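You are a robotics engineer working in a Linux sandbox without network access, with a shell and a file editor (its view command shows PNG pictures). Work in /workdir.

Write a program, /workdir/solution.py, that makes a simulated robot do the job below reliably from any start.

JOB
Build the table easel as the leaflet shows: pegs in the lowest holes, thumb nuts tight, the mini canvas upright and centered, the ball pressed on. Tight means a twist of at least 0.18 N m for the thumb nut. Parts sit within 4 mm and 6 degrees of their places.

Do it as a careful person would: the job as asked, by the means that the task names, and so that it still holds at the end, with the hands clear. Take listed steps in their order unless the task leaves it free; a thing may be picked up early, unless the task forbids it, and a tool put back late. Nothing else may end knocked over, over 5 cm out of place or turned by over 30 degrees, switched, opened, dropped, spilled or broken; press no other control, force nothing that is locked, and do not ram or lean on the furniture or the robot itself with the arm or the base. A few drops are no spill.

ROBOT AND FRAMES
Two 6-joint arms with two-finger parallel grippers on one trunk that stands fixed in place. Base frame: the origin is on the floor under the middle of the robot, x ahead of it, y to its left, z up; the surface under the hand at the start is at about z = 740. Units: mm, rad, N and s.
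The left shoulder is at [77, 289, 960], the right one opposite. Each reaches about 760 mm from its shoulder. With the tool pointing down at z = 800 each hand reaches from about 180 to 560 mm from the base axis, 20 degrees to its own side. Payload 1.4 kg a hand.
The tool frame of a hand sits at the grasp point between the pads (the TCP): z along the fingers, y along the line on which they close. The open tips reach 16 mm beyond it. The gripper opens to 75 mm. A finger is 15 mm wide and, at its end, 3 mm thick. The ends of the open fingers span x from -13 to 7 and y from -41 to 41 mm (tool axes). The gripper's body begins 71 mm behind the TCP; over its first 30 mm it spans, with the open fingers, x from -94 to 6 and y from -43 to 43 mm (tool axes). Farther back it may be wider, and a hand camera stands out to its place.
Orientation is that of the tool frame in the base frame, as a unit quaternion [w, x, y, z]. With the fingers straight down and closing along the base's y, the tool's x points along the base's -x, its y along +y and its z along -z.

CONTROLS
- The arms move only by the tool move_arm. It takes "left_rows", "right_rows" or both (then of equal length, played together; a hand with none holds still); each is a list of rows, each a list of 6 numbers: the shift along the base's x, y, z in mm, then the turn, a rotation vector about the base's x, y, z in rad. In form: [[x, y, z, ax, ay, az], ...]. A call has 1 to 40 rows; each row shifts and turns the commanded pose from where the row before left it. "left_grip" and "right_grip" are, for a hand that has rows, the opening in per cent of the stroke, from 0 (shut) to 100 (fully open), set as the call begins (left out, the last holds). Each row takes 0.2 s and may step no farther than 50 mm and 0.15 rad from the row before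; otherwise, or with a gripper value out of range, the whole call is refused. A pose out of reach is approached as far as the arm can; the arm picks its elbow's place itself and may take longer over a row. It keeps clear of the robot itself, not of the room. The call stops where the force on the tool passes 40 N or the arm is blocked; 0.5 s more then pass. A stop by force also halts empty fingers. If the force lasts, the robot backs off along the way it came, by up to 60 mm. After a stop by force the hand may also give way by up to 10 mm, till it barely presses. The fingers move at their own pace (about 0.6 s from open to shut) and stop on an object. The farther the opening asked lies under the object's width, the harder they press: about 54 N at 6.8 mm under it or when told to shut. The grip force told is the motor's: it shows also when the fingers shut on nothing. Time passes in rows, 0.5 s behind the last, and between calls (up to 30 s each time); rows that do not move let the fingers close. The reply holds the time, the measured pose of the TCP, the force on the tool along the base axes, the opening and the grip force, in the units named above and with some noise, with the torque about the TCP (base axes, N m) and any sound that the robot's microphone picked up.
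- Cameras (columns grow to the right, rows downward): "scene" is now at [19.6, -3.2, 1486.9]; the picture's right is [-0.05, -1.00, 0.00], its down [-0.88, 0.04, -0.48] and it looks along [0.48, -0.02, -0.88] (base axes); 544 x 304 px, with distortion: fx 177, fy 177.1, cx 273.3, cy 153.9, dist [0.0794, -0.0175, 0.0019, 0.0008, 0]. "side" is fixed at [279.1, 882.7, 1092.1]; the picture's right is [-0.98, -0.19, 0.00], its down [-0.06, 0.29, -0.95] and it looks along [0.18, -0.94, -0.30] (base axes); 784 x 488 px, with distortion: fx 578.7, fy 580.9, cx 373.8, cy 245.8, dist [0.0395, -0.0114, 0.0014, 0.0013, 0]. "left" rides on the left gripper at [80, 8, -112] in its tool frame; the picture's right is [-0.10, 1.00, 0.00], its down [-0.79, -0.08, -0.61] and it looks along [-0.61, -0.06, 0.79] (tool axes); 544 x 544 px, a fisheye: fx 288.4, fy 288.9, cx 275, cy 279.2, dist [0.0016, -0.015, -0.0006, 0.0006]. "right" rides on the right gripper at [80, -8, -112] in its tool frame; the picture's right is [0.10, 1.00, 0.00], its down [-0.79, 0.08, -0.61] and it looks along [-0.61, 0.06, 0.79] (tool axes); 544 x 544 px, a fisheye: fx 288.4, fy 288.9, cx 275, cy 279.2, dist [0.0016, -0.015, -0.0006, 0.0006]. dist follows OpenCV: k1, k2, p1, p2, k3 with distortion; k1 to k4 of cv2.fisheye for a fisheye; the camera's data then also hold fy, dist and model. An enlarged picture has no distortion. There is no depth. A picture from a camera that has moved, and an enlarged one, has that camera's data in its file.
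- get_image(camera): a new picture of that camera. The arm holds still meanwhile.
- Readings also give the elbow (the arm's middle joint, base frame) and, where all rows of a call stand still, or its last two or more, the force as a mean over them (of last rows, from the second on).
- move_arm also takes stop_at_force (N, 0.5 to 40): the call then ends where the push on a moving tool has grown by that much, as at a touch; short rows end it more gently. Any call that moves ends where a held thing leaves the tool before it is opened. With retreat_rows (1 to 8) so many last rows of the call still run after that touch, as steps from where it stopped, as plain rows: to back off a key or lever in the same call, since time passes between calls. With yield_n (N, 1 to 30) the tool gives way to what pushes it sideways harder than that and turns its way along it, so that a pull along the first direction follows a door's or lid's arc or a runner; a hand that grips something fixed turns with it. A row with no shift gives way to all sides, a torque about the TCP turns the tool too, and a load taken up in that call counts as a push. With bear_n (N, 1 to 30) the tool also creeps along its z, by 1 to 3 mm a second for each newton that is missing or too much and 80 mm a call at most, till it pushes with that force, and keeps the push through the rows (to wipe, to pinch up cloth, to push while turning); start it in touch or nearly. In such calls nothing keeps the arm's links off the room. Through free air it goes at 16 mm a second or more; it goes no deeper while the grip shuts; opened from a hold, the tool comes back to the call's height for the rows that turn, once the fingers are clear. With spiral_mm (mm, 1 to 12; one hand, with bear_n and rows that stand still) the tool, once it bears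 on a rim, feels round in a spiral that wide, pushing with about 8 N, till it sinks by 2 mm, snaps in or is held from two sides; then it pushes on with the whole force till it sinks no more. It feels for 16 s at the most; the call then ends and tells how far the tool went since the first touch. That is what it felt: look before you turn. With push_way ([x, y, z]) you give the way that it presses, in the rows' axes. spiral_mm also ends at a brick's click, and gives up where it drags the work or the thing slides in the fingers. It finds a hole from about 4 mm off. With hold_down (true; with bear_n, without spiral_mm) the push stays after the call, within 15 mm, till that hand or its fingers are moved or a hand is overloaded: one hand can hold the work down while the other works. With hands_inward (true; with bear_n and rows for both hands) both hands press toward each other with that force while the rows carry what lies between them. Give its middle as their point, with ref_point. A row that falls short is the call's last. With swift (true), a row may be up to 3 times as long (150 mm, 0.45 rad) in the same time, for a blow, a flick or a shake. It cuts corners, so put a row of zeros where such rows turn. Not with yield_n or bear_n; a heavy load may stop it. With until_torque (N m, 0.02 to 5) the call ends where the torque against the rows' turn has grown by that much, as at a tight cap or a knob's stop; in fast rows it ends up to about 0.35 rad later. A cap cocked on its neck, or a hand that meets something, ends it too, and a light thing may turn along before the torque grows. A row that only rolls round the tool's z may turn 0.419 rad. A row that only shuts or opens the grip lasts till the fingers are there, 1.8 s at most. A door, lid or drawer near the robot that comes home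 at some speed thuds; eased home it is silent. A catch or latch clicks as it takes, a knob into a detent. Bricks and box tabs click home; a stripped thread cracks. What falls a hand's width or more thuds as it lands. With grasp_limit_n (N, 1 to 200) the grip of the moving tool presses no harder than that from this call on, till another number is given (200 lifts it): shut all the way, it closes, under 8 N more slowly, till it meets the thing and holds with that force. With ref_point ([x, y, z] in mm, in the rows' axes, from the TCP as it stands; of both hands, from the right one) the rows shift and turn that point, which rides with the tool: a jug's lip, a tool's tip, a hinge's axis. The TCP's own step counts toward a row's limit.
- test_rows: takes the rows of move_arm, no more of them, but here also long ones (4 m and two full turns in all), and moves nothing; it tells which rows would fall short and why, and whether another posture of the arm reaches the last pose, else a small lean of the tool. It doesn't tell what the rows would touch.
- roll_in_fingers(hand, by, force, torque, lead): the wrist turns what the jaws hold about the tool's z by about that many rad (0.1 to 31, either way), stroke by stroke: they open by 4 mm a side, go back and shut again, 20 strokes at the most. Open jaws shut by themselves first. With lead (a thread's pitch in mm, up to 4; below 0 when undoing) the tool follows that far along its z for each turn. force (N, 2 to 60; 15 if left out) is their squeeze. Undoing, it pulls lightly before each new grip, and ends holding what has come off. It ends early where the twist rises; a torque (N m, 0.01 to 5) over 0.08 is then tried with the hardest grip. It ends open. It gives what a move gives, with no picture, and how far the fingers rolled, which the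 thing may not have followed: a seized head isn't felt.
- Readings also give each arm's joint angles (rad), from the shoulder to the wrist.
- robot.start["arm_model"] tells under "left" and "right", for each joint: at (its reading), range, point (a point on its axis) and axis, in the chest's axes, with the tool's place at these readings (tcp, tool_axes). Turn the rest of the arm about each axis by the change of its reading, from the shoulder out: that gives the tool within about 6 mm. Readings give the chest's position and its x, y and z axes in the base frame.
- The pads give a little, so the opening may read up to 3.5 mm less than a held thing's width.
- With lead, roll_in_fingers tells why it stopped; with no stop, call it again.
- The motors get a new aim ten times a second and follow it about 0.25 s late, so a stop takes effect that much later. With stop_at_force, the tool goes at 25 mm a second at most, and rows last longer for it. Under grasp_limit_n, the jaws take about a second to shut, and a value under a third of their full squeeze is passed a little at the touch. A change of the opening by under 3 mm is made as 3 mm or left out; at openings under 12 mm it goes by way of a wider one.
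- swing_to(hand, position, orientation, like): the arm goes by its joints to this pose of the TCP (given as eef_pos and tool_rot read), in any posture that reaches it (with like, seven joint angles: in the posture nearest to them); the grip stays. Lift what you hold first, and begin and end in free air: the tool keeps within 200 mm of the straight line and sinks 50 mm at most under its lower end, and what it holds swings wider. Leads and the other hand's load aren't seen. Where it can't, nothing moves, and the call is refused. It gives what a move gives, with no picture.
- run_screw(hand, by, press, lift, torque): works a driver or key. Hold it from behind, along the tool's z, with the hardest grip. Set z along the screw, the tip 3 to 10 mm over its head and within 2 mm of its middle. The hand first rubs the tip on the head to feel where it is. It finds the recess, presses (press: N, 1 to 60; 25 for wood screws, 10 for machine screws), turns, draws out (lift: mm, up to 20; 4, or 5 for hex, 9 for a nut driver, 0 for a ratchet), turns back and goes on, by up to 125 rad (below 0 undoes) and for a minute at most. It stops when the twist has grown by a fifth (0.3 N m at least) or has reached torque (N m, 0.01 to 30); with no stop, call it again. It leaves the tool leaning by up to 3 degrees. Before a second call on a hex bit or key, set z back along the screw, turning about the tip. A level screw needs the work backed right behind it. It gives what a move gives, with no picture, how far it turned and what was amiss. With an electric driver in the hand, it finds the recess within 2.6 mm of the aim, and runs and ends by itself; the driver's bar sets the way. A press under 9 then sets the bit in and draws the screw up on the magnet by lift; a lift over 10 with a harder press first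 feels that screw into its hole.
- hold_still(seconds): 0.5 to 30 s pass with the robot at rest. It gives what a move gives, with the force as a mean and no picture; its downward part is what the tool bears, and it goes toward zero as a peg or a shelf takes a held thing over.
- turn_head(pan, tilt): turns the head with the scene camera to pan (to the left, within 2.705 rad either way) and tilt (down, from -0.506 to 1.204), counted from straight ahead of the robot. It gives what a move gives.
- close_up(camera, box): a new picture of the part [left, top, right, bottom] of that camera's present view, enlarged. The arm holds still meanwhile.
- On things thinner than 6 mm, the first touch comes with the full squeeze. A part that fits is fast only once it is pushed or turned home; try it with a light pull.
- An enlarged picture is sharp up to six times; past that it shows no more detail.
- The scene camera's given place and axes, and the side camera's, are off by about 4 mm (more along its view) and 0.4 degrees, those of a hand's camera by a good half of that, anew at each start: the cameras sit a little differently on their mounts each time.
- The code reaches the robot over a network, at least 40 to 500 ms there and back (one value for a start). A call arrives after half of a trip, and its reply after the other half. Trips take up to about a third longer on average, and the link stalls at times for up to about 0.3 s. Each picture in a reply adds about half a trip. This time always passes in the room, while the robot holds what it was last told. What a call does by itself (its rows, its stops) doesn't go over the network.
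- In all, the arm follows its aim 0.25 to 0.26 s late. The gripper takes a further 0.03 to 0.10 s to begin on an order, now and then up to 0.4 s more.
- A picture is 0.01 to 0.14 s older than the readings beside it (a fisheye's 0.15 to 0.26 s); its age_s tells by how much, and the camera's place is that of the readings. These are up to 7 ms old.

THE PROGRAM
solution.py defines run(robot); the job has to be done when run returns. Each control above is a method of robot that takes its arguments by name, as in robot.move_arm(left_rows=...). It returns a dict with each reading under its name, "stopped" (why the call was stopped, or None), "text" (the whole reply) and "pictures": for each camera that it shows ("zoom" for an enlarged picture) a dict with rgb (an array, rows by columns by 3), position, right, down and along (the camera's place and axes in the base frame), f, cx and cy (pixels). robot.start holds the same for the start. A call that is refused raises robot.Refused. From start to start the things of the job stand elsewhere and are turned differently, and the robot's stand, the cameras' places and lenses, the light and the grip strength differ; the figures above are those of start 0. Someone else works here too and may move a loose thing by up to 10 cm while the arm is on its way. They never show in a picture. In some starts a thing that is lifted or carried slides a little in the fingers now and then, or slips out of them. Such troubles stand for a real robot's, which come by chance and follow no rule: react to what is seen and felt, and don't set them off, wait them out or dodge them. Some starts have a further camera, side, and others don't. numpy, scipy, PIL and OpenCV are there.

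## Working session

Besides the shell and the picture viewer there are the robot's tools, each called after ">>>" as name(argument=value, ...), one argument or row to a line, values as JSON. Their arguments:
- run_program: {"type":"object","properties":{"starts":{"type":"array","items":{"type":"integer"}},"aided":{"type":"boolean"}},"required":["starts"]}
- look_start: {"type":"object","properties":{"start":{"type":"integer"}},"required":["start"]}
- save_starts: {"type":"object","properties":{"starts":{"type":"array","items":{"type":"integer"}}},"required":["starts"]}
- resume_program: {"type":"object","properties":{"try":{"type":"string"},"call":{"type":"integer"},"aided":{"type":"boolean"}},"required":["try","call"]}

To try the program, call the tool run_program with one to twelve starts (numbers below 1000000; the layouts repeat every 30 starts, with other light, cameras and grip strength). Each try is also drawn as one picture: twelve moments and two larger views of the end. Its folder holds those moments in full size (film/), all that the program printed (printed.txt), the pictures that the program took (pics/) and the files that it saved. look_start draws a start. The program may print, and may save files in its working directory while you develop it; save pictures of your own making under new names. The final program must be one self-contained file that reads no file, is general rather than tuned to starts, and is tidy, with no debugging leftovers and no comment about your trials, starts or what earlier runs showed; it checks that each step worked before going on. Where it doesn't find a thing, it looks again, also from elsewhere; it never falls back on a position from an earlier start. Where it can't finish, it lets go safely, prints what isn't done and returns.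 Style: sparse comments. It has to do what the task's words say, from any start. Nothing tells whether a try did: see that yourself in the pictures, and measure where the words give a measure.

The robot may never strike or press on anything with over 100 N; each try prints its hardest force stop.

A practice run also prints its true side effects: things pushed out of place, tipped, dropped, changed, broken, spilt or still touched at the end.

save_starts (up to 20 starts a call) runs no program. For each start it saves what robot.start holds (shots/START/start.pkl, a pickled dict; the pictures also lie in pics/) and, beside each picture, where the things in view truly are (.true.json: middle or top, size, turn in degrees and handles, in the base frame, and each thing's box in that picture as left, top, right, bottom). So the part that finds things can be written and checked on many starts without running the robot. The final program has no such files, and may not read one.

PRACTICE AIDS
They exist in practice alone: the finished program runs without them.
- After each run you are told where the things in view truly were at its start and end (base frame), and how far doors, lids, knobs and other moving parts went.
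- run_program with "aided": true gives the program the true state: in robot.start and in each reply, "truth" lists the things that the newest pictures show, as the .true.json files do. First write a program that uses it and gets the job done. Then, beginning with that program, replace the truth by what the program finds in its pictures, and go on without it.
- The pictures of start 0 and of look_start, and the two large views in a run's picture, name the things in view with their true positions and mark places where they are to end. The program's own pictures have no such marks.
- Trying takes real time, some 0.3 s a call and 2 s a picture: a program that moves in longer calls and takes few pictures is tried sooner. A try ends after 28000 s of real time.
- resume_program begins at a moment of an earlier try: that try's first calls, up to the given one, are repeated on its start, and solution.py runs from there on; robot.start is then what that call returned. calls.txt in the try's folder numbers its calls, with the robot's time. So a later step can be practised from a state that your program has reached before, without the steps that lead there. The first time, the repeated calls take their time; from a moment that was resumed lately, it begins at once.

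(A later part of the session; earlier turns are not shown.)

```bash
cd /workdir && ls && wc -l src/*.py && cat build.sh && cat x10.py xall.py x14.py dev_head.py off.py
```

```text
__pycache__
build.sh
dev_head.py
e1.py
e2.py
e3.py
e4.py
err.pkl
exp1.py
exp2.py
exp3.py
exp4.py
exp5.py
fake.py
geo.json
geo.py
geo_new.json
lastlog.sh
lib.py
meas.py
off.py
old
part.sh
pic.py
pics
runs
seg.sh
shots
solution.py
src
start0
study.py
study2.py
sub.py
summ.sh
t_ball.py
t_canvas.py
t_col.py
t_det.py
t_err0.py
t_err1.py
t_err2.py
t_err3.py
t_fing.py
t_fl.py
t_geo.py
t_grip.py
t_grip2.py
t_hold.py
t_kin.py
t_lag.py
t_mem.py
t_mos.py
t_pick.py
t_pitch.py
t_q.py
t_rail.py
t_reach.py
t_site.py
t_view.py
tile.py
tmp
x1.py
x10.py
x11.py
x12.py
x13.py
x14.py
x2.py
x3.py
x4.py
x5.py
x6.py
x7.py
x8.py
x9.py
xall.py
xr.py
   103 src/a_geom.py
    59 src/b_kin.py
    74 src/c_cam.py
   111 src/d_shape.py
    77 src/e_parts.py
   239 src/f_fit.py
   184 src/g_arm.py
   137 src/h_plan.py
   113 src/i_grips.py
   166 src/i_plot.py
   128 src/j_bench.py
   224 src/j_survey.py
   314 src/k_handle.py
   366 src/l_mate.py
    99 src/l_nut.py
   128 src/m_site.py
   223 src/n_build.py
  2745 total
#!/bin/bash
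# build.sh extra.py...  -> solution.py (dev build)
cd /workdir; cat src/[a-y]_*.py dev_head.py "$@" > solution.py; python -m py_compile solution.py && wc -l solution.py
def job(b, first):
    t0 = time.time()
    try:
        for n, (name, step, attempts) in list(enumerate(b.steps(), -2))[first + 2:]:
            b.persist(step, attempts); save('p' if n == -2 else f'{n + 1}', b)
            log('CLOCK', n, name.split()[-1], round(time.time() - t0), round(time.process_time()), *[judge(b, k).lstrip('abcdefghijklmnopqrstuvwxyz') for k in range(min(n + 1, 12))])
        log('DONE', round(time.time() - t0), round(time.process_time()))
    except Exception:
        log('FAILED', traceback.format_exc())
    b.stand_back()
    log('VERDICT', *[judge(b, n, n == 0) for n in range(12)])
def run(robot):
    job(Builder(Spy(robot)), -2)
def run(robot):
    b, more = load(robot, 'DIR/state_5h.pkl')
    P, seat = more['P'], SEATS[5]
    arm = [a for a in b.arms if a.held][0]; eye = b.other(arm); thing = arm.held
    stages = b.stages(arm, seat, P)
    for h in (12, 8): arm.slide(b.tool_at(arm, *stages[0], seat.mouths[0] + h), 5, 1, trust=0.6)
    shots = []
    def shoot(a):
        spots = [apply(b.guide(seat), seat.lead + x * EX + 20 * EZ) for x in (-65, 65)]
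        for pts in (None, spots[0] + 55 * OCTAHEDRON, spots[1] + 55 * OCTAHEDRON):
            v = a.snap(pts); v.smooth = None
            shots.append((a.hand, v, a.tool.T, a.tool.play, a.lens.T, a.fingers.shape))
    shoot(arm); shoot(eye)
    G = b.guide(seat); spot = apply(G, seat.lead + 20 * EZ)
    for los in (G[:3, 0], G[:3, 1], unit(G[:3, 0] + G[:3, 1]), unit(G[:3, 0] - G[:3, 1])):
        groups = [[(t.kind, t.world()) for t in b.of_kind('upright')], [('rail', thing.world())]]
        limbs = limb_balls(arm, *arm.links(arm.q[None])[:2])[0]
        if b.find_vantage(eye, b.space(eye), spot, los, groups, b.things + [arm.fingers, arm.body], limbs, 80): shoot(eye)
    save('exp', b, shots=shots, P=P)

import pickle, time, traceback
LOG = open("log.txt", "w")
np.set_printoptions(precision=2, suppress=True, linewidth=200)
def log(*a):
    print(*a, file=LOG, flush=True)
NAMES={'easel base':'base','easel upright':'upright','ledge peg':'peg','canvas ledge':'ledge','cross rail':'rail','thumb nut':'nut','easel mast':'mast','mini canvas':'canvas','canvas clamp':'clamp','mast ball':'ball','canvas holder':'holder','peg holder':'block'}
def truth_pose(t):
    T=pose(t['centre'],rot(EZ*t['yaw']*DEG)@rot(EX*t['tilt']*DEG))
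    if t['name']=='mini canvas': return T@turn(EX,-math.pi/2)@shift(0,0,-75)
    if t['name']=='ledge peg': T=T@turn(EX,math.pi)
    return T@shift(0,0,-t['size'][2]/2)
def aided(robot, cls=None):
    b = (cls or Planner)(Spy(robot))
    b.things = [new_thing(NAMES[t['name']], truth_pose(t), 1, 1) for t in robot.start['truth'] if t['name'] in NAMES]
    b.of_kind('base')[0].loosen()
    x = b.of_kind('block')[0].T[0, 3] + 340
    b.edge = x - 340 - 95
    b.fixtures = [Node(np.eye(4), shape=Shape(WHITE).solid([(x + a, y, z) for y in (-400, 300) for a, z in ((0, 740), (150, 1010), (250, 740))]).done())]
    for a in b.arms: b.aim_camera(a)
    for a in b.arms: a.follow([PARKED])
    return b

class Spy:
    def __init__(self, robot, calls=0):
        self.__dict__.update(r=robot, calls=calls, start=robot.start, Refused=robot.Refused, last=None, known={})
    def __getattr__(self, name):
        f = getattr(self.r, name)
        def call(**kw):
            self.calls += 1
            r = f(**kw); self.last = r
            if name in ('get_image', 'close_up'):
                for k in {t['name'] for t in r.get('truth', [])}: self.known[k] = [t for t in r['truth'] if t['name'] == k]
            extra = [l for l in r['text'].split('\n') if not l.startswith(('time', 'left_', 'right_', 'chest', 'head', 'left j', 'right j', 'picture', 'truth', 'stops so far')) and l.strip()]
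            if extra and name not in ('get_image', 'close_up'): log('   #', self.calls, name, *extra)
            return r
        return call
class _P(pickle.Pickler):
    def persistent_id(self, o):
        if isinstance(o, Spy): return ('robot',)
        if isinstance(o, type) and globals().get(o.__name__) is o and o.__module__ == __name__: return ('class', o.__name__)
        if isinstance(o, Shape):
            for k, s in SHAPES.items():
                if s is o: return ('shape', k)
        if isinstance(o, Seat): return ('seat', SEATS.index(o))
def save(tag, b, **more):
    with open(f'state_{tag}.pkl', 'wb') as f: _P(f).dump((b, b.robot.calls, more))
    log('SAVED', tag, 'call', b.robot.calls)
def load(robot, path):
    spy = Spy(robot)
    class U(pickle.Unpickler):
        def persistent_load(self, p):
            return spy if p[0] == 'robot' else globals()[p[1]] if p[0] == 'class' else SHAPES[p[1]] if p[0] == 'shape' else SEATS[p[1]]
    b, spy.calls, more = U(open('/workdir/runs/' + path, 'rb')).load()
    return b, more
def truth(b, *kinds):
    return [(NAMES[t['name']], t['centre'], t['yaw'], t['tilt']) for t in b.robot.get_image(camera='scene')['truth'] if NAMES.get(t['name']) in kinds]
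SHOWN = [0]
def show(fit, views):
    ims = []
    for view in views:
        im = view.rgb.copy()
        for t in fit.traces:
            if t.view is not view: continue
            for p, h in zip(t.uv + t.offsets()[:, None] * t.across, t.hit):
                cv2.circle(im, tuple(int(round(c * 16)) for c in p), 12, (0, 255, 0) if h > .3 else (255, 0, 255), -1, cv2.LINE_AA, 4)
        ims.append(cv2.resize(im, (544, 544)) if im.shape[:2] != (544, 544) else im)
    SHOWN[0] += 1
    cv2.imwrite(f'w{SHOWN[0]:03d}.jpg', np.hstack(ims)[..., ::-1]); log('     shown', SHOWN[0])
def judge(b, n, fresh=False):
    if fresh and 'truth' in b.robot.start: b.robot.get_image(camera='scene')
    T = b.robot.known
    if 'easel base' not in T: return ''
    seat = SEATS[n]; t = T['easel base'][0]
    beam = truth_pose(t) @ BEAM
    want = apply(seat.poses[0], SHAPES[seat.kind].centre)
    c = [apply(inv(beam), t['centre']) - want for name, ts in T.items() if NAMES.get(name) == seat.kind for t in ts]
    return f"{seat.kind}{np.round(min(c, key=norm), 0).astype(int).tolist()}".replace(' ', '') if c else seat.kind + '?'
exec(open('/workdir/fake.py').read())
from PIL import Image
class Null:
    calls=0
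    class Refused(Exception): pass
def save(*a,**k): pass
def load(path):
    class U(pickle.Unpickler):
        def persistent_load(self, p):
            return Null() if p[0] == 'robot' else globals()[p[1]] if p[0] == 'class' else SHAPES[p[1]] if p[0] == 'shape' else SEATS[p[1]]
    b, calls, more = U(open('/workdir/runs/' + path, 'rb')).load()
    return b
def pic_of(d,call):
    calls=[l.split() for l in open(f'/workdir/runs/{d}/calls.txt')]
    pc=[int(c[0]) for c in calls if c[3] in('close_up','get_image')]
    pics=sorted([p for p in glob.glob(f'/workdir/runs/{d}/pics/*.png') if not p.split('/')[-1].startswith('000_')],key=lambda p:int(p.split('/')[-1].split('_')[0]))
    p=dict(zip(pc[len(pc)-len(pics):],pics))[call]
    j=json.load(open(p[:-4]+'.json')); j['rgb']=np.array(Image.open(p).convert('RGB'))
    return View(j)
def write(*ims): cv2.imwrite('/workdir/tmp/a.png',np.hstack(ims)[...,::-1])
```

```bash
cd /workdir && cat src/a_geom.py src/b_kin.py src/c_cam.py src/d_shape.py src/e_parts.py
```

```text
import copy
import math
from functools import partial

import cv2
import numpy as np
from scipy import ndimage
from scipy.spatial import ConvexHull, cKDTree
from scipy.spatial.transform import Rotation

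EX, EY, EZ = np.eye(3)
DEG = math.pi / 180
MM_DEG = np.array([1, 1, 1, DEG, DEG, DEG])
norm = np.linalg.norm


# ---------------------------------------------------------------- poses

def unit(v):
    v = np.asarray(v, float)
    return v / norm(v)


def rot(v):
    return cv2.Rodrigues(np.asarray(v, float).reshape(3, 1))[0]


def rotvec(R):
    return Rotation.from_matrix(R).as_rotvec()


def pose(p=(0, 0, 0), R=None):
    T = np.eye(4)
    T[:3, 3] = p
    if R is not None:
        T[:3, :3] = R
    return T


def shift(x=0.0, y=0.0, z=0.0):
    return pose((x, y, z))


def turn(axis, angle):
    return pose(R=rot(np.asarray(axis) * angle))


def inv(T):
    return pose(-T[:3, :3].T @ T[:3, 3], T[:3, :3].T)


def apply(T, pts):
    origin = T[:3, 3] if T.ndim == 2 else T[..., None, :3, 3]
    return np.asarray(pts, float) @ np.swapaxes(T[..., :3, :3], -1, -2) + origin


def moved(T, d):
    T = np.array(T, float)
    T[..., :3, 3] += d
    return T


def frame(p, z, y):
    z = unit(z)
    x = unit(np.cross(y, z))
    return pose(p, np.column_stack([x, np.cross(z, x), z]))


def gap_between(A, B):
    """Shift and turn (base axes) that take pose A to pose B."""
    turned = B[..., :3, :3] @ np.swapaxes(A[..., :3, :3], -1, -2)
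    return np.concatenate([B[..., :3, 3] - A[..., :3, 3], rotvec(turned)], -1)


def stepped(T, d):
    return pose(T[:3, 3] + d[:3], rot(d[3:]) @ T[:3, :3])


def line(A, B, n):
    d = gap_between(A, B)
    return np.array([stepped(A, d * i / n) for i in range(n + 1)])


def yaw_of(T):
    return math.atan2(T[1, 0], T[0, 0])


def wrap(a):
    return (a + math.pi) % (2 * math.pi) - math.pi


def batches(n, size):
    return np.array_split(np.arange(n), n // size + 1)


def distinct(rows):
    """The indices of the first of each set of equal rows, and for each row the number of its set."""
    _, first, which = np.unique(rows.reshape(len(rows), -1).round(2) + 0.0, True, True, axis=0)
    return first, which.ravel()


def from_reading(p, q):
    return pose(p, Rotation.from_quat([q[1], q[2], q[3], q[0]]).as_matrix())


# ---------------------------------------------------------------- arm kinematics

UPPER, FORE, FORE_BEND, WRIST, HAND, CRANK = 264.0, 252.24, 0.2402, 74.0, 166.4, 44.0
Q_LOW = np.array([-2.583, -1.535, 0.035, -1.535, 0.035, -2.059])
Q_HIGH = np.array([3.019, 2.059, 3.054, 1.535, 3.106, 2.059])
SIDE = {"left": 1.0, "right": -1.0}


def chain(hand, q):
    """Joint points, joint axes and tool pose for six joint angles (or a stack of them)."""
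    s = SIDE[hand]
    q = np.moveaxis(np.asarray(q, float), -1, 0)[..., None]
    out = np.cos(q[0]) * EX - s * np.sin(q[0]) * EY
    n = s * np.sin(q[0]) * EX + np.cos(q[0]) * EY

    def way(a):
        return np.sin(a) * out + np.cos(a) * EZ

    root = 0 * out + (60.0, 300.0 * s, 960.0)
    shoulder = root + 20 * out
    elbow = shoulder + UPPER * way(q[1])
    knuckle = elbow + FORE * way(q[1] + q[2] - FORE_BEND)
    pitch, tilt, roll = q[1] + q[2] + q[3], s * (q[4] - math.pi / 2), -s * q[5]
    d, a = way(pitch), way(pitch - math.pi / 2)
    wrist = knuckle + WRIST * d
    z, y0 = np.cos(tilt) * d + np.sin(tilt) * n, np.cos(tilt) * n - np.sin(tilt) * d
    x, y = np.sin(roll) * y0 - np.cos(roll) * a, np.cos(roll) * y0 + np.sin(roll) * a
    tool = np.zeros(out.shape[:-1] + (4, 4))
    tool[..., :3, :] = np.stack([x, y, z, wrist + HAND * z + CRANK * x], -1)
    tool[..., 3, 3] = 1
    points = np.stack([root, shoulder, elbow, knuckle, wrist, wrist], -2)
    return points, np.stack([0 * out - s * EZ, n, n, n, s * a, -s * z], -2), tool


def joints_for(hand, T, offset=0.0):
    """Elbow-up joint angles for a tool pose (or a stack), and the room (rad) left to the nearest limit."""
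    s = SIDE[hand]
    x, z = T[..., :3, 0], T[..., :3, 2]
    w = T[..., :3, 3] - HAND * z - CRANK * x - (60.0, 300.0 * s, 960.0)
    az = np.arctan2(w[..., 1], w[..., 0])

    def in_arm_plane(v):
        return (v[..., 0] * np.cos(az) + v[..., 1] * np.sin(az), v[..., 1] * np.cos(az) - v[..., 0] * np.sin(az),
                v[..., 2])

    (z_out, z_side, z_up), (x_out, x_side, x_up) = in_arm_plane(z), in_arm_plane(x)
    tilt, pitch = np.arcsin(np.clip(z_side, -1, 1)), np.arctan2(z_out, z_up) % (2 * math.pi)
    sin, cos = np.sin(pitch), np.cos(pitch)
    r, h = np.hypot(w[..., 0], w[..., 1]) - 20 - WRIST * sin, w[..., 2] - WRIST * cos
    span = np.hypot(r, h)
    bend = np.arccos(np.clip((span ** 2 - UPPER ** 2 - FORE ** 2) / (2 * UPPER * FORE), -1, 1))
    q2 = np.arctan2(r, h) - np.arctan2(FORE * np.sin(bend), UPPER + FORE * np.cos(bend))
    q3 = bend + FORE_BEND
    roll = np.arctan2(np.cos(tilt) * x_side - z_side * (sin * x_out + cos * x_up), cos * x_out - sin * x_up)
    q = np.stack([-s * az, q2, q3, pitch - q2 - q3, math.pi / 2 + s * tilt, -s * roll], -1)
    room = np.minimum(q - offset - Q_LOW, Q_HIGH - q + offset).min(-1)
    return q, np.minimum(room, (UPPER + FORE - span) / 100)


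# ---------------------------------------------------------------- cameras

class View:
    """One picture with its camera model; T is the camera's pose (right, down, along)."""

    def __init__(self, pic):
        self.rgb = np.asarray(pic["rgb"], np.uint8)
        self.smooth = self.rgb.astype(np.float32)
        self.h, self.w = self.rgb.shape[:2]
        u, _, vt = np.linalg.svd(np.column_stack([pic["right"], pic["down"], pic["along"]]))
        self.T = pose(pic["position"], u @ vt)
        self.f = np.array([pic["f"], pic.get("fy", pic["f"])], float)
        self.c = np.array([pic["cx"], pic["cy"]], float)
        self.dist = np.asarray(pic["dist"], float) if "dist" in pic else None
        self.fisheye = pic.get("model") == "fisheye"

    def _bend(self, t):
        k, t2 = self.dist, t * t
        return t * (1 + t2 * (k[0] + t2 * (k[1] + t2 * (k[2] + t2 * k[3]))))

    def _warp(self, n):
        k = self.dist
        x, y = n[..., 0], n[..., 1]
        r2 = np.minimum(x * x + y * y, 5.0)
        g = 1 + r2 * (k[0] + r2 * (k[1] + r2 * k[4]))
        return np.stack([x * g + 2 * k[2] * x * y + k[3] * (r2 + 2 * x * x),
                         y * g + k[2] * (r2 + 2 * y * y) + 2 * k[3] * x * y], -1)

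    def pixels(self, P):
        """Pixels of points given in the camera's own axes."""
        P = np.asarray(P, float)
        if self.fisheye:
            r = np.maximum(np.hypot(P[..., 0], P[..., 1]), 1e-9)
            n = P[..., :2] * (self._bend(np.minimum(np.arctan2(r, P[..., 2]), 1.8)) / r)[..., None]
        else:
            n = P[..., :2] / np.maximum(P[..., 2:], 1e-3)
            if self.dist is not None:
                n = self._warp(n)
        return n * self.f + self.c

    def project(self, P):
        return self.pixels(apply(inv(self.T), P))

    def rays(self, uv):
        """Unit rays in the camera's own axes."""
        n = (np.asarray(uv, float) - self.c) / self.f
        if self.fisheye:
            r = np.maximum(np.hypot(n[..., 0], n[..., 1]), 1e-9)
            t = r.copy()
            for _ in range(8):
                t += r - self._bend(t)
            return np.concatenate([n * (np.sin(t) / r)[..., None], np.cos(t)[..., None]], -1)
        m = n.copy()
        if self.dist is not None:
            for _ in range(15):
                m += n - self._warp(m)
        d = np.concatenate([m, np.ones_like(m[..., :1])], -1)
        return d / norm(d, axis=-1, keepdims=True)

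    def on_level(self, uv, z):
        d = self.rays(uv) @ self.T[:3, :3].T
        return self.T[:3, 3] + d * ((z - self.T[2, 3]) / np.minimum(d[..., 2:], -1e-3))

    def box_around(self, P, least=50):
        """A square part of the picture that holds points (camera axes), if it is worth enlarging."""
        uv = np.clip(self.pixels(P), 0, (self.w, self.h))
        half = min(max(least, (uv.max(0) - uv.min(0)).max() / 2), min(self.w, self.h) / 2)
        middle = np.clip((uv.max(0) + uv.min(0)) / 2, half, (self.w - half, self.h - half))
        rays = self.rays(middle + half * np.array([(-1, -1), (-1, 1), (1, -1), (1, 1)]))
        if np.ptp(rays[:, :2] / rays[:, 2:], axis=0).max() < 2.2:
            return [int(v) for v in np.r_[middle - half, middle + half]]
        return None


# ---------------------------------------------------------------- shapes

GREY, WOOD, BROWN, RED, BRASS, BLUE, WHITE, STEEL, BLACK = range(9)
CHROMA = np.array([[0, 0], [.28, .12], [.23, .15], [.48, .5], [.4, .1], [-.42, -.12], [.02, .01], [0, 0], [0, 0]])
SHARP, ROUND, RIM, HIDDEN = range(4)


class Shape:
    """Convex solids with the edges that a camera can see on them."""

    def __init__(self, tint):
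        self.tint = tint
        self.verts, self.planes = np.zeros((0, 3)), np.zeros((0, 4))
        self.first, self.tints, self.hulls = [], [], []
        self.edges, self.sides, self.kinds = [], [], []

    def solid(self, pts, tint=None, T=np.eye(4), seen=True, smooth=0.7):
        pts = apply(T, pts)
        hull = ConvexHull(pts)
        eq, base = hull.equations, len(self.verts)
        for i, simplex in enumerate(hull.simplices):
            for k, j in enumerate(hull.neighbors[i]):
                cos = eq[i, :3] @ eq[j, :3]
                if j > i and cos < 0.99999 and seen:
                    self.edges.append(np.delete(simplex, k) + base)
                    self.sides.append([eq[i, :3], eq[j, :3]])
                    self.kinds.append(SHARP if cos < smooth else ROUND)
        self.first.append(len(self.planes))
        self.tints.append(self.tint if tint is None else tint)
        self.hulls.append(pts)
        self.planes = np.vstack([self.planes, np.unique(eq.round(5), axis=0)])
        self.verts = np.vstack([self.verts, pts])
        return self

    def box(self, xs, ys, zs, **kw):
        return self.solid([(x, y, z) for x in xs for y in ys for z in zs], **kw)

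    def bar(self, levels, **kw):
        """Rectangular sections (half width, half depth, z) joined along z."""
        return self.solid([(sx * a, sy * b, z) for a, b, z in levels for sx in (-1, 1) for sy in (-1, 1)], **kw)

    def lathe(self, levels, n=20, **kw):
        a = np.arange(n) * 2 * math.pi / n
        grow = 2 / (1 + math.cos(math.pi / n))
        return self.solid([(grow * r * math.cos(t), grow * r * math.sin(t), z) for r, z in levels for t in a], **kw)

    def rim(self, pts, T):
        """The mouth of a hole: a loop in the plane z = 0 of T, anticlockwise seen from +z."""
        base, n = len(self.verts), len(pts)
        pts = np.array([(x, y, 0.0) for x, y in pts])
        for i in range(n):
            inward = unit(np.cross(EZ, pts[(i + 1) % n] - pts[i]))
            self.edges.append(np.array([i, (i + 1) % n]) + base)
            self.sides.append([T[:3, 2], T[:3, :3] @ inward])
            self.kinds.append(RIM)
        self.verts = np.vstack([self.verts, apply(T, pts)])
        return self

    def slot(self, a, b, T):
        return self.rim([(-a, -b), (a, -b), (a, b), (-a, b)], T)

    def bore(self, r, T):
        return self.rim([(r * math.cos(t), r * math.sin(t)) for t in np.arange(16) * math.pi / 8], T)

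    def done(self):
        self.edges = np.array(self.edges, int).reshape(-1, 2)
        self.sides = np.array(self.sides, float).reshape(-1, 2, 3)
        self.kinds, self.tints = np.array(self.kinds, int), np.array(self.tints, int)
        self.low, self.high = self.verts.min(0), self.verts.max(0)
        self.centre = (self.low + self.high) / 2
        self.radius = norm(self.verts - self.centre, axis=1).max()
        return self

    def cast(self, origin, rays):
        """Distance, normal and tint where rays (own axes) first meet the shape."""
        n, d = self.planes[:, :3], self.planes[:, 3]
        den = rays @ n.T
        den[np.abs(den) < 1e-9] = 1e-9
        t = -(n @ origin + d) / den
        entry = np.where(den < 0, t, -np.inf)
        near = np.maximum.reduceat(entry, self.first, axis=1)
        far = np.minimum.reduceat(np.where(den > 0, t, np.inf), self.first, axis=1)
        near = np.where((near < far) & (near > 0), near, np.inf)
        which = near.argmin(1)
        dist = near[np.arange(len(rays)), which]
        face = np.abs(entry - np.where(np.isfinite(dist), dist, 0)[:, None]).argmin(1)
        return dist, n[face], self.tints[which]

    def distance(self, pts):
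        """A lower bound of the points' distance from the shape, negative inside."""
        d = pts @ self.planes[:, :3].T + self.planes[:, 3]
        return np.maximum.reduceat(d, self.first, axis=1).min(1)

    def cloud(self, step):
        """Points about `step` apart on the surface, corners first."""
        pts = [self.verts]
        for hull in self.hulls:
            for a, b, c in hull[ConvexHull(hull).simplices]:
                n = int(max(norm(a - b), norm(b - c), norm(c - a)) / step * 2) + 1
                u, v = (w[:, None] / n for w in np.triu_indices(n + 1))
                pts.append(a * u + b * (v - u) + c * (1 - v))
        pts = np.vstack(pts)
        pts = pts[self.distance(pts) > -0.1]
        tree, keep = cKDTree(pts), np.ones(len(pts), bool)
        for i in range(len(pts)):
            if keep[i]:
                keep[tree.query_ball_point(pts[i], 0.7 * step)] = False
                keep[i] = True
        return pts[keep]


# ---------------------------------------------------------------- the kit and the gripper

TABLE = 740.0
BEAM = shift(0, -22.67, 45) @ turn(EX, -10 * DEG)
SOCKET_X, SOCKET_DEPTH = 65.0, 24.0
LEDGE_HOLES, CLAMP_HOLE = 13.7, 13.0


def eased_box(xs, ys, zs, c=0.8):
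    corners = np.array([(x, y, z) for x in xs for y in ys for z in zs], float)
    return [p - np.sign(p - corners.mean(0)) * c * (1 - e) for p in corners for e in np.eye(3)]


def kit_shapes():
    base = Shape(WOOD).box((-105, 105), (-17, 17), (-30, 0), T=BEAM).slot(11.25, 6.25, BEAM)
    base.solid(eased_box((-83.3, 83.3), (57.7, 79.4), (5.5, 18.5)), smooth=0.5)
    ledge = Shape(WOOD).box((-110, 110), (-0.8, 28), (0, 20)).box((-110, 110), (-28, -0.8), (0, 12))
    ledge.box((-110, 110), (-28, -22), (12, 19.6)).slot(11.9, 6.85, shift(0, LEDGE_HOLES, 20))
    rail = Shape(WOOD).box((-85, 85), (-14.5, 14.5), (0, 16)).slot(11.85, 6.7, shift(0, 0, 16))
    clamp = Shape(WOOD).box((-25, 25), (-29, 29), (7, 27)).slot(11.7, 6.6, shift(0, CLAMP_HOLE, 27))
    upright = Shape(WOOD).bar([(6.5, 6.5, 0), (8, 8, 3.1), (8, 8, 145), (6.8, 6.8, 148.4)], smooth=0.8)
    upright.lathe([(2.8, 148.4), (2.8, 176)], n=12, tint=STEEL)
    holder = Shape(BLUE).box((-110, 110), (-10, 10), (0, 6), seen=False)
    for k in (-1, 1):
        base.solid(eased_box((k * 83.3, k * 105), (-87.4, 87.4), (3.8, 20.6)), smooth=0.5)
        base.slot(8.25, 8.25, BEAM @ shift(k * SOCKET_X))
        ledge.slot(8.8, 8.8, shift(k * SOCKET_X, LEDGE_HOLES, 20))
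        rail.slot(3.7, 3.7, shift(k * SOCKET_X, 0, 16))
        clamp.box((-25, 25), (k * 23.2, k * 29), (0, 7))
        holder.box((-110, 110), (k * 10, k * 35), (0, 30))
        for z in (42, 62, 82):
            upright.bore(3, shift(0, k * 8, z) @ turn(EX, -k * math.pi / 2))
    mast = Shape(BROWN).bar([(8.1, 3.5, 0), (11, 6, 7), (11, 6, 245.8), (9.4, 4.4, 247.5)], smooth=0.8)
    mast.lathe([(3.9, 247.5), (3.9, 256)], n=16)
    peg = Shape(RED).lathe([(7, 0), (7, 13.2)]).lathe([(2.75, 13.2), (2.75, 35), (1.7, 38)], n=16)
    nut = Shape(BRASS).lathe([(12.7, 4.2), (12.7, 13.3), (12, 14)], n=24, smooth=0.8)
    nut.lathe([(7.7, 0), (7.7, 4.2)]).bore(3.2, shift(0, 0, 14))
    ball = Shape(RED).lathe([(13 * math.cos(a), 10 + 13 * math.sin(a)) for a in np.linspace(-0.87, 1.5, 12)], n=24)
    ball.bore(4, turn(EX, math.pi))
    canvas = Shape(WHITE).box((-100, 100), (-8.9, 8.9), (0, 150)).box((-68.5, 68.5), (9, 9.05), (31.5, 118.5))
    for k, tint in ((-1, BLUE), (1, WOOD)):
        canvas.box((-100, 100), (k * 8.9, k * 9), (0, 150), tint=tint, seen=False)
    block = Shape(BLUE).box((-40, 40), (-20, 20), (0, 30))
    shapes = dict(base=base, upright=upright, peg=peg, ledge=ledge, rail=rail, nut=nut, mast=mast, canvas=canvas,
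                  clamp=clamp, ball=ball, holder=holder, block=block)
    return {name: s.done() for name, s in shapes.items()}


def finger_shape(gap, sides=(-1, 1), end=3):
    sections = [(15.95, -6, 0.3, 3.3), (-8.9, -25.4, 0.4, 7.55), (-41.5, -57.6, 3.4, 21.3), (-57, -98, 3.4, 24)]
    s = Shape(BLACK)
    for k in sides:
        for i in range(end):
            s.solid([(x, k * (gap / 2 + y), z) for z, rear, inner, outer in sections[i:i + 2]
                     for x in (rear, 5.7) for y in (inner, outer)], smooth=-1, seen=i < 2)
    return s.done()


def hand_cloud():
    """Balls that cover the gripper: centres, their shift per mm of opening, and radii."""
    body = Shape(BLACK).box((-90, 2), (-40, 40), (-83, -62)).box((-87, -77), (-7, 7), (-105, -83))
    body.lathe([(25, -185), (25, -83)], T=shift(-44)).box((-20, 80), (-5, 5), (-123, -121))
    body.box((79, 95), (-14, 14), (-126, -108))
    pieces = [(body.done().cloud(14), 0, 7)]
    for k in (-1, 1):
        whole = finger_shape(0, [k]).cloud(12)
        pieces += [(finger_shape(0, [k], 1).cloud(6), k, 0), (whole[whole[:, 2] < -12], k, 1.5)]
    return (np.vstack([p for p, _, _ in pieces]), np.concatenate([np.full(len(p), k / 2) for p, k, _ in pieces]),
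            np.concatenate([np.full(len(p), float(r)) for p, _, r in pieces]))


SHAPES = kit_shapes()
CLOUDS = {name: s.cloud(max(7.0, s.radius / 9)) for name, s in SHAPES.items()}
HAND_BODY = Shape(BLACK).box((-98, 7), (-45, 45), (-90, -57)).lathe([(31, -230), (31, -90)], n=8, T=shift(-44)).done()
HAND_POINTS, HAND_SLIDE, HAND_RADII = hand_cloud()
```

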